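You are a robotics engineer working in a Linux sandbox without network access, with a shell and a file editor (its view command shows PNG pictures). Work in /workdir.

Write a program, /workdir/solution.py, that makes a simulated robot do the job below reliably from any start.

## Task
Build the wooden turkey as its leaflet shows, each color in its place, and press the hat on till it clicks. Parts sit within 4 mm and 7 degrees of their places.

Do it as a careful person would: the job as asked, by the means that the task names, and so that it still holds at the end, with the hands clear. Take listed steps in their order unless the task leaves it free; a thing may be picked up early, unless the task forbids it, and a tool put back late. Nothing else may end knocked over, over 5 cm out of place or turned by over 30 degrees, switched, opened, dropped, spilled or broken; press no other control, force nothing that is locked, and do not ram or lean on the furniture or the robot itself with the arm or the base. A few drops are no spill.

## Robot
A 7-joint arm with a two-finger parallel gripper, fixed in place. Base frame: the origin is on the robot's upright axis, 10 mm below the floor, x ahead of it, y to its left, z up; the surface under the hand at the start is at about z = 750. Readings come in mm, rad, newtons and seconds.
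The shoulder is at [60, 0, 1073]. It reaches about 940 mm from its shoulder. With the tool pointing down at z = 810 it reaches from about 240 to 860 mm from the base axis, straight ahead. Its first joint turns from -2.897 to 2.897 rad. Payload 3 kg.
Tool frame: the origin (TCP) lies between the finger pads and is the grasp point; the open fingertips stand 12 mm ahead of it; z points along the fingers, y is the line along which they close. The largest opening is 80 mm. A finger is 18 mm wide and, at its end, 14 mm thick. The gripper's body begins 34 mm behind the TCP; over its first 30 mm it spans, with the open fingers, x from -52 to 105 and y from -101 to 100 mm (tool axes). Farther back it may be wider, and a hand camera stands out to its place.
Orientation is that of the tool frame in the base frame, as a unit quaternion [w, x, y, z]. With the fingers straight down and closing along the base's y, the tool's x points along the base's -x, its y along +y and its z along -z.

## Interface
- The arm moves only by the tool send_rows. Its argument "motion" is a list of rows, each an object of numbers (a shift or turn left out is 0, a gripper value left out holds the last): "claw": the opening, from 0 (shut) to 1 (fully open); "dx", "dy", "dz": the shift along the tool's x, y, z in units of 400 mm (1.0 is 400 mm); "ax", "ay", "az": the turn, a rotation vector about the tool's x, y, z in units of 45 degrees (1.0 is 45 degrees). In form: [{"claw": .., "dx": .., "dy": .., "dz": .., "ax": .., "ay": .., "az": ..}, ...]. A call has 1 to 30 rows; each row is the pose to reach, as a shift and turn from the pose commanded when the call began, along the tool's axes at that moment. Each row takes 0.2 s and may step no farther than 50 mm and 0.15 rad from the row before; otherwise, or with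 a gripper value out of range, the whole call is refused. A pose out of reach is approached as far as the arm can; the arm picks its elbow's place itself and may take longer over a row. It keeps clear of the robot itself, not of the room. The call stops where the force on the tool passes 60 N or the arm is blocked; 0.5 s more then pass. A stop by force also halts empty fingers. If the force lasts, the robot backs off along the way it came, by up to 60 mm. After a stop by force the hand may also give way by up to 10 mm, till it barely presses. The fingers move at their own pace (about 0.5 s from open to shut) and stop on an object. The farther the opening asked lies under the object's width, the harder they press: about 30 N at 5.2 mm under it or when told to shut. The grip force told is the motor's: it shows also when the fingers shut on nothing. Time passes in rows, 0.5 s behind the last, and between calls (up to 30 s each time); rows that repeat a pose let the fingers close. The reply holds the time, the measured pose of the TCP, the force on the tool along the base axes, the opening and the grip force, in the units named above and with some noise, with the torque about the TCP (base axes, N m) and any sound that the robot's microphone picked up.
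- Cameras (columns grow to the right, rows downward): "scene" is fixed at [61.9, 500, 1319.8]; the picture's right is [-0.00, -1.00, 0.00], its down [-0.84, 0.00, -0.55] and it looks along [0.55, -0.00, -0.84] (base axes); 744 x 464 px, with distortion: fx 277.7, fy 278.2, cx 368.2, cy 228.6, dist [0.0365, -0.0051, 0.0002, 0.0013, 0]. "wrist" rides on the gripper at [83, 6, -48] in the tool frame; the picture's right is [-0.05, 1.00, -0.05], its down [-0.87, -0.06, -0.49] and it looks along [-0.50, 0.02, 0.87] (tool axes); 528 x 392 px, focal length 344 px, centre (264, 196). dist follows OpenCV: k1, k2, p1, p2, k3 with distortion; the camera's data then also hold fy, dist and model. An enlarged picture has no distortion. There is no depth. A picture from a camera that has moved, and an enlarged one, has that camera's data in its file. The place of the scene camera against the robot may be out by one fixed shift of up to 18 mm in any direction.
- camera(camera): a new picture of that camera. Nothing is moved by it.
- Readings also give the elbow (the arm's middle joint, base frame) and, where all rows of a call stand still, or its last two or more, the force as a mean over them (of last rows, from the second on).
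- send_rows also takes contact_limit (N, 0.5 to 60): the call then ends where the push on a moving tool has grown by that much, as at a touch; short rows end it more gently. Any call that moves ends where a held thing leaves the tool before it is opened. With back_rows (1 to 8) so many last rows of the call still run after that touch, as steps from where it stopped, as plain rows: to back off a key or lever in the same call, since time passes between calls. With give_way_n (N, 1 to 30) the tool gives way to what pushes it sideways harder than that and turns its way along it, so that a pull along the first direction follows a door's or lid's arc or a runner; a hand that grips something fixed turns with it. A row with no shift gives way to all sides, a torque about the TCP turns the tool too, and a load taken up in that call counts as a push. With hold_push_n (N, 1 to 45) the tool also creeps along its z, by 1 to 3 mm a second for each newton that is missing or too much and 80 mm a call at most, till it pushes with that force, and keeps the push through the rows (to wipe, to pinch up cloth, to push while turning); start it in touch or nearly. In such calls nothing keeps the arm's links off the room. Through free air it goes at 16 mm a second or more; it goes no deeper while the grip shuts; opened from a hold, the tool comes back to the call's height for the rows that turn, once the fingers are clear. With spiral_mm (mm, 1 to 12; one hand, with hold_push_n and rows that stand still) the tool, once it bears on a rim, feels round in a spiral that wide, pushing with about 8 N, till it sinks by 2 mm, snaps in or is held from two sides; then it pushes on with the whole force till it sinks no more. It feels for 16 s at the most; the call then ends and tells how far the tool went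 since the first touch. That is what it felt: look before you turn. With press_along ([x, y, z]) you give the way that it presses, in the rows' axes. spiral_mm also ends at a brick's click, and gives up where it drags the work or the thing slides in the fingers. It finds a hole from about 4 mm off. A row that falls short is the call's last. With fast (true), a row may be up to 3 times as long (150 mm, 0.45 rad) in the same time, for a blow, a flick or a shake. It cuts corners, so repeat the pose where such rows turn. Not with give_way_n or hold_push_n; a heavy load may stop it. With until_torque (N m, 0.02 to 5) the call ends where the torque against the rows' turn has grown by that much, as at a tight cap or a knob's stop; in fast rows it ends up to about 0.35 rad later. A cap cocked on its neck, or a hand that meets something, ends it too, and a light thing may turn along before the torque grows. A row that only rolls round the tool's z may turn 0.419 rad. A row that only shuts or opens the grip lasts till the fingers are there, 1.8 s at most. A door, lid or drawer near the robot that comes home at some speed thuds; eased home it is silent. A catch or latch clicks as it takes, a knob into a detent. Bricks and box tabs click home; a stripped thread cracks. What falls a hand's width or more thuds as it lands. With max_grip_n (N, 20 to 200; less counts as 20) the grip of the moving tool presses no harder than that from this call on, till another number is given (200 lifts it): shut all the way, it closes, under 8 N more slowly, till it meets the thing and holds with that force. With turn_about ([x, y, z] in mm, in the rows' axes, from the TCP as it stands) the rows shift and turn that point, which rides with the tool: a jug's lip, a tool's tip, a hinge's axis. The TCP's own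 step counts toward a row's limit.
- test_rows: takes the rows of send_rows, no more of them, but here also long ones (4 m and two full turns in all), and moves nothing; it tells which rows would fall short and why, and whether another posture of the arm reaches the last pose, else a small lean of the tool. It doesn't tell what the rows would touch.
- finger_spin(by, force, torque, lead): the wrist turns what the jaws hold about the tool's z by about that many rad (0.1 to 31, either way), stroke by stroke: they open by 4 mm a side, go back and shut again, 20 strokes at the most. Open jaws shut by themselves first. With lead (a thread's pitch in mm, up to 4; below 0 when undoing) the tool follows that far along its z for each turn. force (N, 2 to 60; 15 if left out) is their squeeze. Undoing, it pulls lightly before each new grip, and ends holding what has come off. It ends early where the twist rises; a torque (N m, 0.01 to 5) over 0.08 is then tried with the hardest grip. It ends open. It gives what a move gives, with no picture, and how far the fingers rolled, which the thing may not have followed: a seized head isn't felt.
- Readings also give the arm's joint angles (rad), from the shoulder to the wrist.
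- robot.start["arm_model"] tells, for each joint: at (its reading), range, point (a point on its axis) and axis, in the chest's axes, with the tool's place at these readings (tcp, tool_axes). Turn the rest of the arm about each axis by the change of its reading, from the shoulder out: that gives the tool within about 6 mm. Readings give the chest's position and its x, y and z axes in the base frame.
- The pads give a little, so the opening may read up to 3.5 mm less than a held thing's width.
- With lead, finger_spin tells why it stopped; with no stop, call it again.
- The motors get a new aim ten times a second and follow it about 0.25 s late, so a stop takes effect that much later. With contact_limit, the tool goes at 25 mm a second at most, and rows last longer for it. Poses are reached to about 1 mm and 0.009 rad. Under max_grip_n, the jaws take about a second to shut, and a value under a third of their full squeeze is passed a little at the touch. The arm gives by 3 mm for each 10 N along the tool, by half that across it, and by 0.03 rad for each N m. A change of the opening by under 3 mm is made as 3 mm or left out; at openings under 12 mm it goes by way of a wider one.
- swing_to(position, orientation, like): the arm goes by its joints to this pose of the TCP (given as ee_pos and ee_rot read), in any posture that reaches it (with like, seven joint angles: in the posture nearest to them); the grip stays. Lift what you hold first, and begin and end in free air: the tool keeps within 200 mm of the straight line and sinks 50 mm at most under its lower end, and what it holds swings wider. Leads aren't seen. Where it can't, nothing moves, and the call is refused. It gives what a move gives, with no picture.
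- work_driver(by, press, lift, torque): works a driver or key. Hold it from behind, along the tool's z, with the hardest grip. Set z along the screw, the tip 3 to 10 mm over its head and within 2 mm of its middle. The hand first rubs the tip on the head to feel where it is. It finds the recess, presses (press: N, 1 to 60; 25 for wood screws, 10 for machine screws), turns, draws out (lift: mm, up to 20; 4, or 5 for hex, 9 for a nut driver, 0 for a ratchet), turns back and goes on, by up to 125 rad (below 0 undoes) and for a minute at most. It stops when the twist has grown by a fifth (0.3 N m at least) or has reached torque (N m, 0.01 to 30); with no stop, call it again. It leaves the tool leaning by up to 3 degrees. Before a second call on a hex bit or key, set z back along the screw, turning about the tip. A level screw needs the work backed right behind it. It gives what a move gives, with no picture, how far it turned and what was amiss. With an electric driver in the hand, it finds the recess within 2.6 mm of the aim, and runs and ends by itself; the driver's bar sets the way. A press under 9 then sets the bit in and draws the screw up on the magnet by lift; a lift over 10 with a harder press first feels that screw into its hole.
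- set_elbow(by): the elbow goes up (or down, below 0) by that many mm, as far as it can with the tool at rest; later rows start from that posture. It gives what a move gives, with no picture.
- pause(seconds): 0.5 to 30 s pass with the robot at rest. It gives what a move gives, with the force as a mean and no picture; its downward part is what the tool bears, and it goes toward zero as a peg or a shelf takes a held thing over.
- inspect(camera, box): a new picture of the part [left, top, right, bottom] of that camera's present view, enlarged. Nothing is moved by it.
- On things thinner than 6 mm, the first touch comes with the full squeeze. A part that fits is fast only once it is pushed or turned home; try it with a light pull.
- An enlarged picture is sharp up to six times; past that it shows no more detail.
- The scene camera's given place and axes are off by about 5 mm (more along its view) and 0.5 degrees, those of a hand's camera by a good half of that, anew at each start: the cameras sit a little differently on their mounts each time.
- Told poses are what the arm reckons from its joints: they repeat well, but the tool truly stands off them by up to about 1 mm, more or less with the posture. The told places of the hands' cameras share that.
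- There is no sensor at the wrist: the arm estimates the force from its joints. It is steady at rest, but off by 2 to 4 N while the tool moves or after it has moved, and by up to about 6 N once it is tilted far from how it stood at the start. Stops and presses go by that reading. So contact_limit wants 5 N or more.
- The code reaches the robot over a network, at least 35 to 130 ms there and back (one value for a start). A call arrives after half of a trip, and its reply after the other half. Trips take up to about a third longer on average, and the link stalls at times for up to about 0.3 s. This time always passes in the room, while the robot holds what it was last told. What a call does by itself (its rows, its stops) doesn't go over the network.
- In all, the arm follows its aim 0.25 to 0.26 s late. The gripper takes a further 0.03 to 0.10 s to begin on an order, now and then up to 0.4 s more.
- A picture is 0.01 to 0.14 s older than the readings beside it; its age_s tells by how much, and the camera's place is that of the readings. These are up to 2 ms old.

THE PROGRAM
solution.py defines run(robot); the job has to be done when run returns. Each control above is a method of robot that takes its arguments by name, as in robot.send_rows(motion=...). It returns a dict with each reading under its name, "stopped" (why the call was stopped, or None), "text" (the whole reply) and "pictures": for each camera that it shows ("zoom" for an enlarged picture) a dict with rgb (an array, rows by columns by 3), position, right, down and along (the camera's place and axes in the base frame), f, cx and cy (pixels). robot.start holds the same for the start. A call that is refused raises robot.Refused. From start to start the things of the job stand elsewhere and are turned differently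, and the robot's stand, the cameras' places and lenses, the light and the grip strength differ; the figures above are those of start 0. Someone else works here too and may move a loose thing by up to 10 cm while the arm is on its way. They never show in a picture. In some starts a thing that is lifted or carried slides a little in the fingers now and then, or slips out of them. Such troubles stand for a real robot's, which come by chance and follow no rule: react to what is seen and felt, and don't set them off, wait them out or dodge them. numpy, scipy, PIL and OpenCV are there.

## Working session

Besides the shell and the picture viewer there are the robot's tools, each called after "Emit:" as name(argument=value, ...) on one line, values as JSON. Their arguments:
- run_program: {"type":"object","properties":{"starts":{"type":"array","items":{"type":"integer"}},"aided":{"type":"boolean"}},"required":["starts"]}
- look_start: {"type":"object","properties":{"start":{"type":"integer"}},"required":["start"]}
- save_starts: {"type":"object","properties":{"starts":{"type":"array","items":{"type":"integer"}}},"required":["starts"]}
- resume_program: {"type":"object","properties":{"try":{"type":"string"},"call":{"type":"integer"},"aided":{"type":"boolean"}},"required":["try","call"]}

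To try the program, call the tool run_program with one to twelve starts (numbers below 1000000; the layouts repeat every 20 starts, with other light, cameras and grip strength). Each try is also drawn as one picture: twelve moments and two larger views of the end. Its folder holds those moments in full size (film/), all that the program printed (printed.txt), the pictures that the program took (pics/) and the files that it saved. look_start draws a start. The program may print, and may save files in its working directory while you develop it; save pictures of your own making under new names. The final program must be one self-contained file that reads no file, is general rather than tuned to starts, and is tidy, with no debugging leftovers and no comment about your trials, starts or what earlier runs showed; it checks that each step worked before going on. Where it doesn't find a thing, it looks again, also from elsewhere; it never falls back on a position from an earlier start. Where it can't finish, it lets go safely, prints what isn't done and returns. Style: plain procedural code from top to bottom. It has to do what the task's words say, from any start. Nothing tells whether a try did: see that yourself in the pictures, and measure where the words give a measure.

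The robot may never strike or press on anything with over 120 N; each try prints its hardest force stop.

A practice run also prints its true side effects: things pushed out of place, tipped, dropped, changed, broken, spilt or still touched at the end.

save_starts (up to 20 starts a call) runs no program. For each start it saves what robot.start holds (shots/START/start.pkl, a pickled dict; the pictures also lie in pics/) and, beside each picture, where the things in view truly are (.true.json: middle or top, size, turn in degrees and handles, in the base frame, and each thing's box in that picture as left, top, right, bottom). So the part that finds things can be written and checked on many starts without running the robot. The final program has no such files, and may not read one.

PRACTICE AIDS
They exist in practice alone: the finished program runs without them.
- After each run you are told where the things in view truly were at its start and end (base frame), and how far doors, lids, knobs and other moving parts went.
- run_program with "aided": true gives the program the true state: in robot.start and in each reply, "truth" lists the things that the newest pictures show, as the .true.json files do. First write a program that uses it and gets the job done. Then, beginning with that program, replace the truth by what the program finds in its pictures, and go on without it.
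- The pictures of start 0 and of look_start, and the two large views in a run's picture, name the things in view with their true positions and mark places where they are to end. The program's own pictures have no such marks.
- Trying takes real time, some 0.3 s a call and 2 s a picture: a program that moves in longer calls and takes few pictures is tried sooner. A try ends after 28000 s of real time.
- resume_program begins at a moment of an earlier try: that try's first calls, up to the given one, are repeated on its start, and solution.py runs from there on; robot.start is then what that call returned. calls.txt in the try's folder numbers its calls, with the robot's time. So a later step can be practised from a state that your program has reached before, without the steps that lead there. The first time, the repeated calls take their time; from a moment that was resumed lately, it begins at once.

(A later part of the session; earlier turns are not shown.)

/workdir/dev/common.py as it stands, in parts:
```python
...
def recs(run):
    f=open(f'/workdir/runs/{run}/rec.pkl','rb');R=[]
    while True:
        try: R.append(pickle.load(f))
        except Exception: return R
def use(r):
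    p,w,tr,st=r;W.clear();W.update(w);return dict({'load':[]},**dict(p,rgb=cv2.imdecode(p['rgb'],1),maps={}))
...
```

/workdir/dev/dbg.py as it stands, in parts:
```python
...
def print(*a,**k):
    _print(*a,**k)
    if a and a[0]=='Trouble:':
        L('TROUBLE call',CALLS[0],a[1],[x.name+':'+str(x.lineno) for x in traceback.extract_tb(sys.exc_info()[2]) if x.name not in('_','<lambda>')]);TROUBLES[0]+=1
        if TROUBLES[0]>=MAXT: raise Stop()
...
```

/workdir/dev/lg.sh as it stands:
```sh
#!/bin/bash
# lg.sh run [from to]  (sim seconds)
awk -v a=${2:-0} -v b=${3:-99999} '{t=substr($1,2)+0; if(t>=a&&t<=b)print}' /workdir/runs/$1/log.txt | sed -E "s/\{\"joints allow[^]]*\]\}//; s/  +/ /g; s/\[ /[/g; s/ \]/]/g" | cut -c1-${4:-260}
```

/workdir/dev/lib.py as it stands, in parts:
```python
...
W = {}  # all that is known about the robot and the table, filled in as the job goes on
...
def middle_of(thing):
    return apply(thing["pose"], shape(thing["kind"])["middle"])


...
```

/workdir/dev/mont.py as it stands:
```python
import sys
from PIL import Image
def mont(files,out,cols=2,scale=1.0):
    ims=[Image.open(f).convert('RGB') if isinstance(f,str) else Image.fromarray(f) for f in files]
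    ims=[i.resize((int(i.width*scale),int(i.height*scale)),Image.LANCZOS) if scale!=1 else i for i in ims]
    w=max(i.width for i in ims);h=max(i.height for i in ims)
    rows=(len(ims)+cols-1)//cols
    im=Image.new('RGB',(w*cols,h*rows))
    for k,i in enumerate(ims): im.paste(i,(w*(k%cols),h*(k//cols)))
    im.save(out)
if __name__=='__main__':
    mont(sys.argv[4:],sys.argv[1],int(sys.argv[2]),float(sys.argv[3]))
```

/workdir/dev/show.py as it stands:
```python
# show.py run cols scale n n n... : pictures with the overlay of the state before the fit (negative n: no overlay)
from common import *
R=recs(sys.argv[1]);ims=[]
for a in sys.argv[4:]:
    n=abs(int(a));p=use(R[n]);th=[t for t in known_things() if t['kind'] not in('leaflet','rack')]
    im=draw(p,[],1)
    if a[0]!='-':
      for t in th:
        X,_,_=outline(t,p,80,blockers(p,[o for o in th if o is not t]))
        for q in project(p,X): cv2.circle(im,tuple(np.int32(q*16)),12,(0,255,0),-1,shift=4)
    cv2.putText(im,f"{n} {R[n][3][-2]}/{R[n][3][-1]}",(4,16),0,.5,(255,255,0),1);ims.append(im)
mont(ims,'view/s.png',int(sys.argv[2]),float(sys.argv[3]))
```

```bash
cd /workdir; dev/lg.sh 016_start54 0 2000 420 | grep -v "follow.*\(large\|small\|wing\).*\] *$" | grep -v "hold.*\[-\?0. -\?0. -\?0. -\?0. -\?0. -\?0.\]\|ADV"
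```

```text
[750|2] follow holder [0, 1, 2] [0.95, 0.95] [0.3 0.3 -0.1 -0. -0. -0.3] 
[750|2] follow holder [0, 1, 2] [0.95, 0.95] [0.3 1.7 0.1 -0. 0. 0.] 
[750|2] EXAMINE brown head 2 [0.95, 0.95] [-1.7 -4.1 -0.2 3.6 -1.7 29.9] at [635.1 -20.7 767.5] lean 82.6
[769|5] follow holder [3, 4, 5] [0.95, 0.95] [0.1 -0.7 0.3 -0. 0. 0.] 
[769|5] FETCH call 550 brown head cost 4.2 w 37.0 tilt 33 to holder
[773|5] mv [-0.1 -1.4 0.1] F [-0.8 0. -1.1] None 
[775|5] follow brown head [6] [0.91, 0.91] [-0.2 0.4 0.1 0.3 0.4 -0.7] 
[778|5] follow brown head [7] [0.93, 0.93] [-0.1 0.1 -0.1 0.1 0.1 -0.6] 
[787|6] hold 8 [0.92, 0.92, 0.92, 0.66] [-0.1 -0.5 0.2 0.2 0. -1.8] w 33.6
[787|6] PUT call 565 brown head cost 4.2 to holder
[806|6] release F [-1.5 0.2 -1.5]
[826|7] follow holder [11, 12, 13] [0.89, 0.89] [-0.8 -0.5 -0.1 -0. 0. 0.1] 
[826|7] EXAMINE brown head 13 [0.89, 0.89] [0.6 0. -2.3 -0.1 -0.2 -2.1] at [85.7 425.3 804.4] lean 0.2
[826|8] FETCH call 587 brown head cost 0.7 w 35.7 tilt 10 to body
[832|9] follow brown head [14] [0.88, 0.88] [-0.1 -0.2 0. -0.2 0.2 -0.2] 
[835|9] follow brown head [15] [0.88, 0.88] [0. 0.1 0. -0.1 0. 0.1] 
[844|9] hold 16 [0.87, 0.87, 0.86, 0.87] [-0.2 -0.5 0.2 -0.3 0.3 0.2] w 33.6
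[844|9] PUT call 600 brown head cost 0.7 to body
[848|9] follow body [17] [0.91, 0.91] [0.1 0.1 -0.3 0. 0. -0.] 
[853|9] hold 18 [0.9, 0.9, 0.88, 0.83] [0.1 0.5 -0.5 0.6 -0.1 -0.1] w 33.6
[853|9] follow body [17, 18] [0.9, 0.9] [0.1 0.1 -0.2 0.1 0. 0.1] 
[861|10] follow body [19] [0.82, 0.82] [-0.4 0.2 0. 0. -0. -0.1] 
[861|10] release F [0.6 1. -0.3]
[878|10] follow body [20, 21, 22] [0.84, 0.84] [0.1 -0.2 0.2 -0. -0. -0.1] 
[878|11] follow brown head [20, 21, 22] [0.78, 0.78] [0.2 -0.3 -0.4 -0.3 0.2 -0.2] 
[893|11] EXAMINE black hat 25 [] [-0.1 -0.2 0.6 -0.4 -0.5 1.] at [544.4 102.9 768.9] lean 0.7
[893|12] FETCH call 634 black hat cost 0.8 w 24.6 tilt 15 to head
[899|12] follow black hat [26] [0.96, 0.96] [0.2 -0.2 -0.1 -0.4 0.3 -1.6] 
[902|12] follow black hat [27] [0.96, 0.96] [0.1 0. -0. 0.1 0.2 -0.2] 
[910|12] hold 28 [0.93, 0.93, 0.94, 0.92] [-0. -0.2 0.1 0.6 0.7 0.1] w 21.5
[910|12] PUT call 647 black hat cost 0.8 to head
[915|13] follow body [29] [0.72, 0.72] [0.4 -0.2 -0. -0. 0. 0.] 
[915|13] follow brown head [29] [0.88, 0.87] [-0.3 0.3 0.4 0. -0.1 0.2] 
[920|13] follow body [29, 30] [0.79, 0.79] [-0.2 0.3 -0.1 -0. 0. -0.1] 
[920|13] follow brown head [29, 30] [0.83, 0.83] [-0. 0.1 -0.1 0.1 0.1 -0.1] 
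[927|13] mv [0.5 0.7 1.2] F [0.3 0.5 1.8] None 
[927|13] PUSH 44 ee_pos: [418.4, 260.7, 935.6] | wrist_force: [0.0, -0.5, 2.9] | mean force: [-1.82, -1.1, 17.99] | ft_torque: [0.13, 0.14, 0.03] | gripper_width: 21.5 | grasp_force: 53.7 | the tool went since the first touch: [1.7, 1.0, -0.8] | heard: snap | stopped in row 11: it sank and bears again, or is held from two sides; the commanded pose is now the measured one
[929|13] mv None F [0. -0.5 2.9] stopped in row 11: it sank and bears again, or is held from two sides; {'the tool went since the first touch': [1.7, 1.0, -0.8], 'heard': 'snap'}
[929|13] release F [0. -0.5 2.9]
[949|13] follow body [31, 32, 33] [0.85, 0.85] [-0.2 -0.2 0.4 -0. -0. 0.2] 
[949|14] follow brown head [31, 32, 33] [0.69, 0.69] [-1.1 -3.1 -0.2 -2.7 1.2 2.7] 
[949|14] follow black hat [31, 32, 33] [0.92, 0.92] [0.8 -0.5 -0.9 2.2 2.6 0.3] 
[963|15] EXAMINE dark wing 36 [0.93] [4.9 1. 1.7 -0.1 -0.9 1.] at [481.3 237.1 824.1] lean 63.1
[963|15] FETCH call 679 dark wing cost 5.1 w 35.5 tilt 63 to body
[981|15] hold 39 [0.93, 0.93, 0.93, 0.8] [-0.9 -0.2 -0.2 0. 0.9 0.1] w 34.2
[981|15] PUT call 693 dark wing cost 5.1 to body
[982|16] REFUSED swing_to it found no way there; nothing moved [544.5941916147441, 215.44561377847677, 938.2133119615845] [0.3383622691886719, 0.6445449456326485, -0.13816403181286685, 1.5583328215184609, 0.5209862873602862, 1.8604121549614103, 1.9771275695347925]
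[983|16] REFUSED swing_to it found no way there; nothing moved [540.0400309368987, 214.38795644590314, 963.2133119615845] [0.34294131413196804, 0.5959065271137323, -0.14510482706065952, 1.5729901356430447, 0.521200320485482, 1.8914010798232221, 1.991851817360327]
[983|16] TROUBLE call 697 there is no free way to a pose ['run:1515', 'build:1468', 'advance:1445', 'put:1368', 'travel:723']
[1022|16] mv [0.6 -1.2 -0.1] F [1. -0.4 -0.4] None 
[1037|17] follow body [54, 55, 56] [0.84, 0.84] [0.5 -0. 0.4 -0. -0. 0.2] 
[1037|18] follow brown head [54, 55, 56] [0.56, 0.47] [-1.1 0.5 1.5 1.7 1.4 -0.1] 
[1037|18] follow black hat [54, 55, 56] [] [0. -0. 0. 0. -0. 0.] 
[1037|30] TROUBLE call 749 no way was found to bring a red large to its place ['run:1515', 'build:1468', 'advance:1433', 'next_move:1427']
[1107|31] follow body [71, 72, 73] [0.85, 0.85] [0.3 0.1 0.1 0. -0. 0.1] 
[1107|32] follow brown head [71, 72, 73] [0.63, 0.55] [-0.2 0.3 0.8 0.2 0.7 0.4] 
[1107|32] follow black hat [71, 72, 73] [] [0. -0. -0. 0. 0. -0.] 
[1107|32] PUT call 801 dark wing cost 1.5 to body
[1115|33] follow body [74] [0.81, 0.81] [-0.3 -0.3 -0.3 -0. -0. -0.2] 
[1120|33] follow body [74, 75] [0.83, 0.83] [-0. 0.1 -0.1 -0. -0. -0.] 
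[1128|33] hold 76 [0.83, 0.49, 0.82, 0.75] [-0. 0.6 0. -0.2 0. 0.2] w 34.2
[1128|33] follow body [76] [0.77, 0.77] [-0.1 -0.2 0.3 -0. -0. 0.] 
[1128|33] release F [2.1 0.6 0.2]
[1144|33] follow body [77, 78, 79] [0.86, 0.86] [0.3 0.3 0.1 0. -0. 0.1] 
[1144|34] follow brown head [77, 78, 79] [0.69, 0.69] [0.4 -1.3 -1.6 -2.2 -0.9 1.2] 
[1144|35] follow black hat [77, 78, 79] [0.91, 0.91] [-0.1 -0.6 -0.6 0.9 0.3 0.2] 
[1159|35] EXAMINE orange pumpkin 82 [] [0. -0.2 0.7 -0.3 -0.9 0.] at [206. 346.7 773.7] lean 0.2
[1159|38] FETCH call 836 orange pumpkin cost 2.7 w 6.4 tilt 15 to peg
[1170|38] follow orange pumpkin [83] [0.93, 0.93] [0.7 1.1 0.7 0.6 -0.1 -0.1] 
[1173|38] follow orange pumpkin [84] [0.91, 0.91] [0.2 0.6 -0.1 1.3 -0.6 -0.4] 
[1182|38] hold 85 [0.84, 0.84, 0.8, 0.45] [-1.1 -0.7 -0. -0.8 1.1 -0.1] w 4.3
[1182|38] PUT call 851 orange pumpkin cost 2.7 to peg
[1186|38] mv [-0.8 1. 0.5] F [1.6 -0.1 -0.7] None 
[1189|39] hold 86 [0.89, 0.86, 0.83, 0.78] [0.5 -0.4 0.4 -0.2 -0.6 0.1] w 3.8
[1189|39] follow body [86] [0.77, 0.77] [0. 0.2 -0. 0. -0. -0.1] 
[1194|39] follow body [86, 87] [0.81, 0.81] [-0. -0. 0.1 0. -0. -0.] 
[1199|39] mv [0.1 0.5 13.5] F [-1.5 0.5 0.2] stopped in row 16: the force on the tool changed by as much as was ask 
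[1199|39] PUSH 12 ee_pos: [510.8, 272.9, 813.4] | wrist_force: [-0.8, 0.5, 1.4] | mean force: [-1.06, -0.73, 6.91] | ft_torque: [-0.03, 0.08, 0.1] | gripper_width: 4.9 | grasp_force: 53.9 | the tool went since the first touch: [1.9, 3.6, -9.4] | stopped in row 15: it sank and bears again, or is held from two sides; the commanded pose is now the measured one
[1209|39] mv None F [-0.8 0.5 1.4] stopped in row 15: it sank and bears again, or is held from two sides; {'the tool went since the first touch': [1.9, 3.6, -9.4]}
[1213|39] hold 88 [0.92, 0.9, 0.88, 0.25] [0.9 0.4 -0.9 0.7 -1.1 -0.] w 4.9
[1213|39] follow body [88] [0.76, 0.76] [1.3 -0.2 0.1 0. -0. 0.5] 
[1215|39] follow body [88, 89] [0.83, 0.83] [-0.2 -0.1 0.2 0. 0. 0.] 
[1221|39] mv [0.7 0. 13.5] F [0.2 0.7 0.4] stopped in row 16: the force on the tool changed by as much as was ask 
[1221|39] PUSH 12 ee_pos: [512.2, 271.7, 813.2] | wrist_force: [0.2, 1.6, 0.3] | mean force: [-0.31, 0.01, 6.77] | ft_torque: [-0.07, 0.13, 0.33] | gripper_width: 4.9 | grasp_force: 54.4 | the tool went since the first touch: [3.5, -0.2, -10.5] | stopped in row 15: it sank and bears again, or is held from two sides; the commanded pose is now the measured one
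[1227|39] mv None F [0.2 1.6 0.3] stopped in row 15: it sank and bears again, or is held from two sides; {'the tool went since the first touch': [3.5, -0.2, -10.5]}
[1227|39] release F [0.2 1.6 0.3]
[1249|40] EXAMINE white pumpkin 92 [0.88] [0.6 0.3 -0.2 0.4 -1.5 1.] at [503.3 -10.7 773.8] lean 0.3
[1249|44] FETCH call 887 white pumpkin cost 3.5 w 5.8 tilt 15 to peg
[1259|44] follow white pumpkin [93] [0.81, 0.81] [1. 0.1 0.7 0.5 -0.1 -4.2] 
[1262|44] follow white pumpkin [94] [0.78, 0.78] [0.3 -0.3 -0.6 0.1 -0.8 -3.2] 
[1270|44] hold 95 [0.88, 0.81, 0.89, 0.66] [0.4 -0.3 0.7 -0.2 -0.3 -0.1] w 3.8
[1270|44] PUT call 900 white pumpkin cost 3.5 to peg
[1270|44] TROUBLE call 900 a pose is out of reach ['run:1515', 'build:1468', 'advance:1445', 'put:1368', 'travel:702']
[1270|44] END
```

View /workdir/runs/016_start54/film.png

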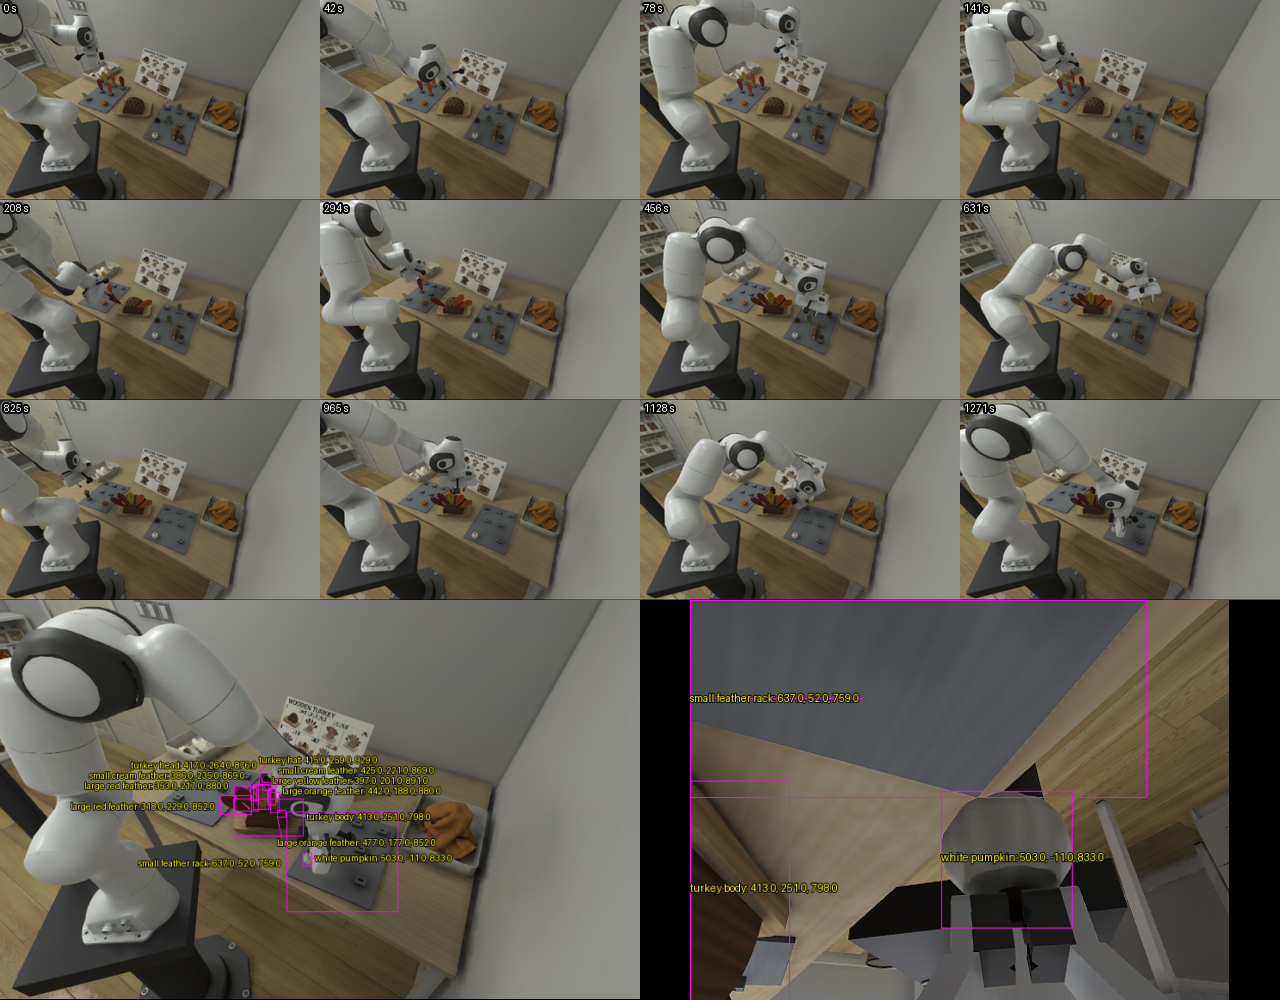

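```bash
cd /workdir && dev/lg.sh 016_start54 0 2000 150 | grep "follow.*\(wing\|red large\)"; python dev/show.py 016_start54 3 0.9 31 32 33 85 87 89
```

```text
[878|10] follow red large [20, 21, 22] [0.93, 0.93] [0.2 0.1 -0.1 -0.2 -0. 0.2] 
[878|10] follow red large [20, 21, 22] [0.95, 0.95] [-0.3 0. -0.2 0.2 0.2 0.1] 
[878|11] follow dark wing [20, 21, 22] [0.64, 0.6] [-1.1 -0.6 -1.1 -0.4 -1.6 -0.4] 
[878|11] follow dark wing [20, 21, 22] [0.85, 0.85] [0.4 0.2 -0.1 0.2 -1.1 0.2] 
[949|13] follow red large [31, 32, 33] [0.92, 0.92] [0.1 -0.1 -0.1 0. -0. -0.1] 
[949|13] follow red large [31, 32, 33] [0.94, 0.94] [0. -0.1 0.2 -0.1 -0.1 0.] 
[949|14] follow dark wing [31, 32, 33] [0.67, 0.52] [-1. -0.3 -0.7 0.6 -1.2 0.4] 
[949|14] follow dark wing [31, 32, 33] [0.87, 0.87] [0.2 0.1 0.1 0.1 -0.1 0.2] 
[969|15] follow dark wing [37] [0.85, 0.85] [-2.2 0.1 0.9 -0.5 1.9 -0.9] 
[972|15] follow dark wing [38] [0.82, 0.82] [-0.2 -0.1 -0.1 0. 0.2 -0.1] 
[1037|17] follow red large [54, 55, 56] [0.92, 0.92] [0.2 0.2 -0.1 0.1 0.1 -0.] 
[1037|17] follow red large [54, 55, 56] [0.94, 0.94] [-0.2 -0.1 -0.1 -0.1 0.1 0.7] 
[1037|18] follow dark wing [54, 55, 56] [0.81, 0.82] [-0.2 0.1 -0.2 0. 0. -0.3] 
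[1107|31] follow red large [71, 72, 73] [0.91, 0.91] [-0. -0.2 0. -0.1 -0.1 0.1] 
[1107|31] follow red large [71, 72, 73] [0.95, 0.95] [0.2 0.1 -0. 0. -0.2 -0.5] 
[1107|32] follow dark wing [71, 72, 73] [0.83, 0.83] [-0.1 -0.2 0.2 -0.1 0.1 0.1] 
[1144|33] follow red large [77, 78, 79] [0.93, 0.93] [-0. 0. 0. 0. 0.1 0.1] 
[1144|33] follow red large [77, 78, 79] [0.95, 0.95] [0.1 -0.1 0. -0. -0.2 -0.4] 
[1144|34] follow dark wing [77, 78, 79] [0.67, 0.66] [0.5 -0.4 -0.7 -0. 0.4 1.5] 
[1144|34] follow dark wing [77, 78, 79] [0.86, 0.86] [-0.3 0.2 -0.4 0.1 -0.1 0.1] 
```

View /workdir/view/s.png

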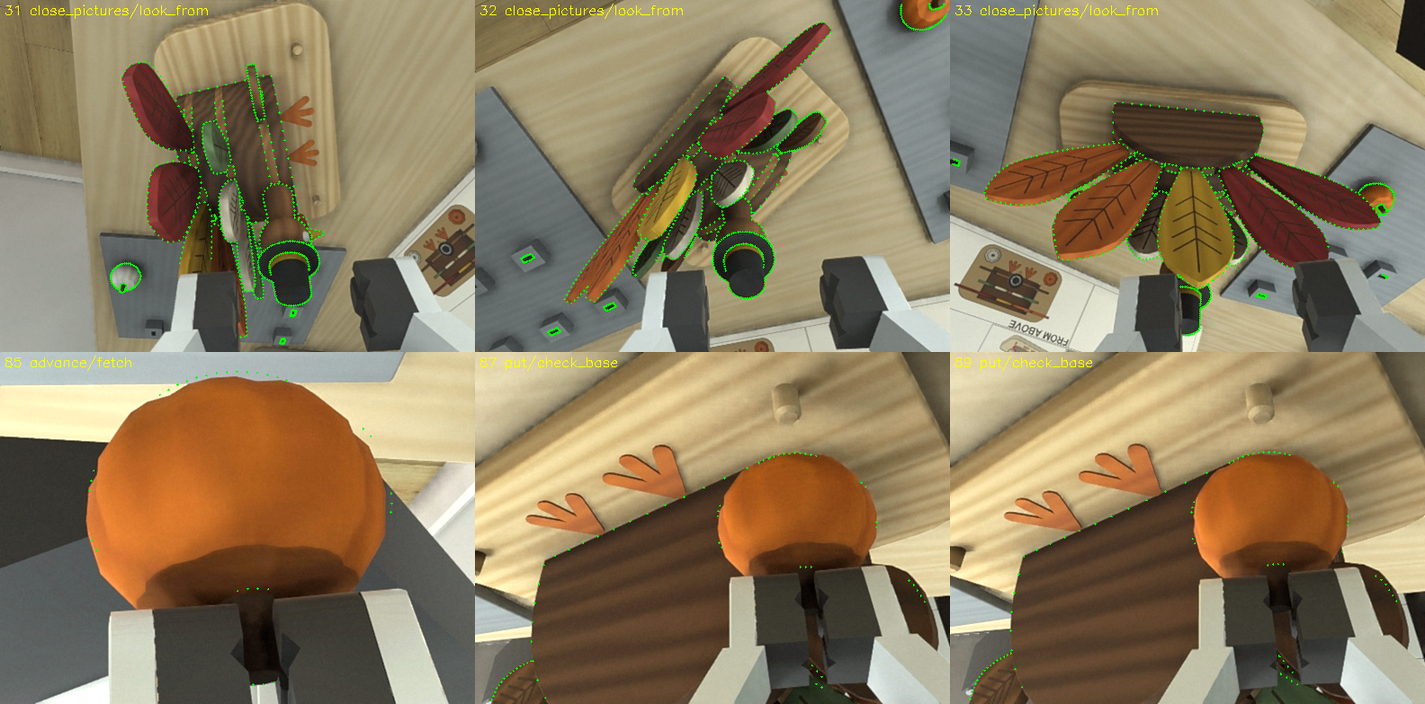

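```bash
cd /workdir && cat > dev/t1.py <<'EOF'
from common import *
R=recs('016_start54')
for n in (33,36,79,82,85,86,87,88,89,90,91,92,93,95):
    use(R[n]);print(n,W['tool'][:3,3],[(t['name'][:9],t['centre'],t['foot_top_z'],t['size']) for t in R[n][2] if 'orange pump' in t['name']],middle_of([p for p in W['parts'] if p['kind']=='pumpkin'][0]))
print(R[79][2][0]);print([g['pose'][:3,3] for g in W['pegs']])
EOF
python dev/t1.py
```

```text
33 [ 376.3  128.  1014.8] [('orange pu', [206.0, 347.0, 773.0], [755.0, 791.0], [40.0, 40.0, 36.0])] [206.64 347.07 773.08]
36 [449.3 152.5 996. ] [('orange pu', [206.0, 347.0, 773.0], [755.0, 791.0], [40.0, 40.0, 36.0])] [206.64 347.07 773.08]
79 [ 376.9  128.3 1014.8] [('orange pu', [206.0, 347.0, 773.0], [755.0, 791.0], [40.0, 40.0, 36.0])] [206.21 346.81 772.98]
82 [210.9 295.7 896.6] [('orange pu', [206.0, 347.0, 773.0], [755.0, 791.0], [40.0, 40.0, 36.0])] [206.21 346.81 772.98]
85 [208.8 350.6 858. ] [('orange pu', [206.0, 347.0, 833.0], [815.0, 852.0], [40.0, 40.0, 36.0])] [207.3  348.41 834.27]
86 [509.1 269.4 920. ] [('orange pu', [506.0, 267.0, 895.0], [877.0, 914.0], [40.0, 40.0, 36.0])] [506.68 267.82 896.18]
87 [509.  269.  842.5] [('orange pu', [506.0, 266.0, 818.0], [799.0, 836.0], [40.0, 40.0, 36.0])] [506.59 267.24 819.04]
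88 [509.1 268.5 841.9] [('orange pu', [506.0, 266.0, 816.0], [797.0, 835.0], [40.0, 40.0, 36.0])] [506.67 266.78 818.43]
89 [507.5 270.3 842.8] [('orange pu', [504.0, 267.0, 817.0], [799.0, 835.0], [40.0, 40.0, 36.0])] [505.23 268.36 818.5 ]
90 [497.6  25.9 878.3] [('orange pu', [509.0, 269.0, 787.0], [769.0, 805.0], [40.0, 40.0, 36.0])] [505.26 268.43 786.79]
91 [500.2   4.5 883.2] [('orange pu', [509.0, 269.0, 787.0], [769.0, 805.0], [40.0, 40.0, 36.0])] [505.26 268.43 786.79]
92 [471.1 -28.3 877.7] [('orange pu', [509.0, 269.0, 787.0], [769.0, 805.0], [40.0, 40.0, 36.0])] [505.26 268.43 786.79]
93 [522.   -9.7 855.8] [('orange pu', [509.0, 269.0, 787.0], [769.0, 805.0], [40.0, 40.0, 36.0])] [505.26 268.43 786.79]
95 [507.1 -11.2 857.8] [('orange pu', [509.0, 269.0, 787.0], [769.0, 805.0], [40.0, 40.0, 36.0])] [505.26 268.43 786.79]
{'name': 'turkey body', 'centre': [414.0, 250.0, 798.0], 'size': [239.0, 149.0, 102.0], 'yaw': 162.0, 'tilt': 0, 'foot_top_z': [747.0, 849.0]}
[array([505.21, 268.44, 769.07]), array([348.02, 318.98, 769.5 ])]
```

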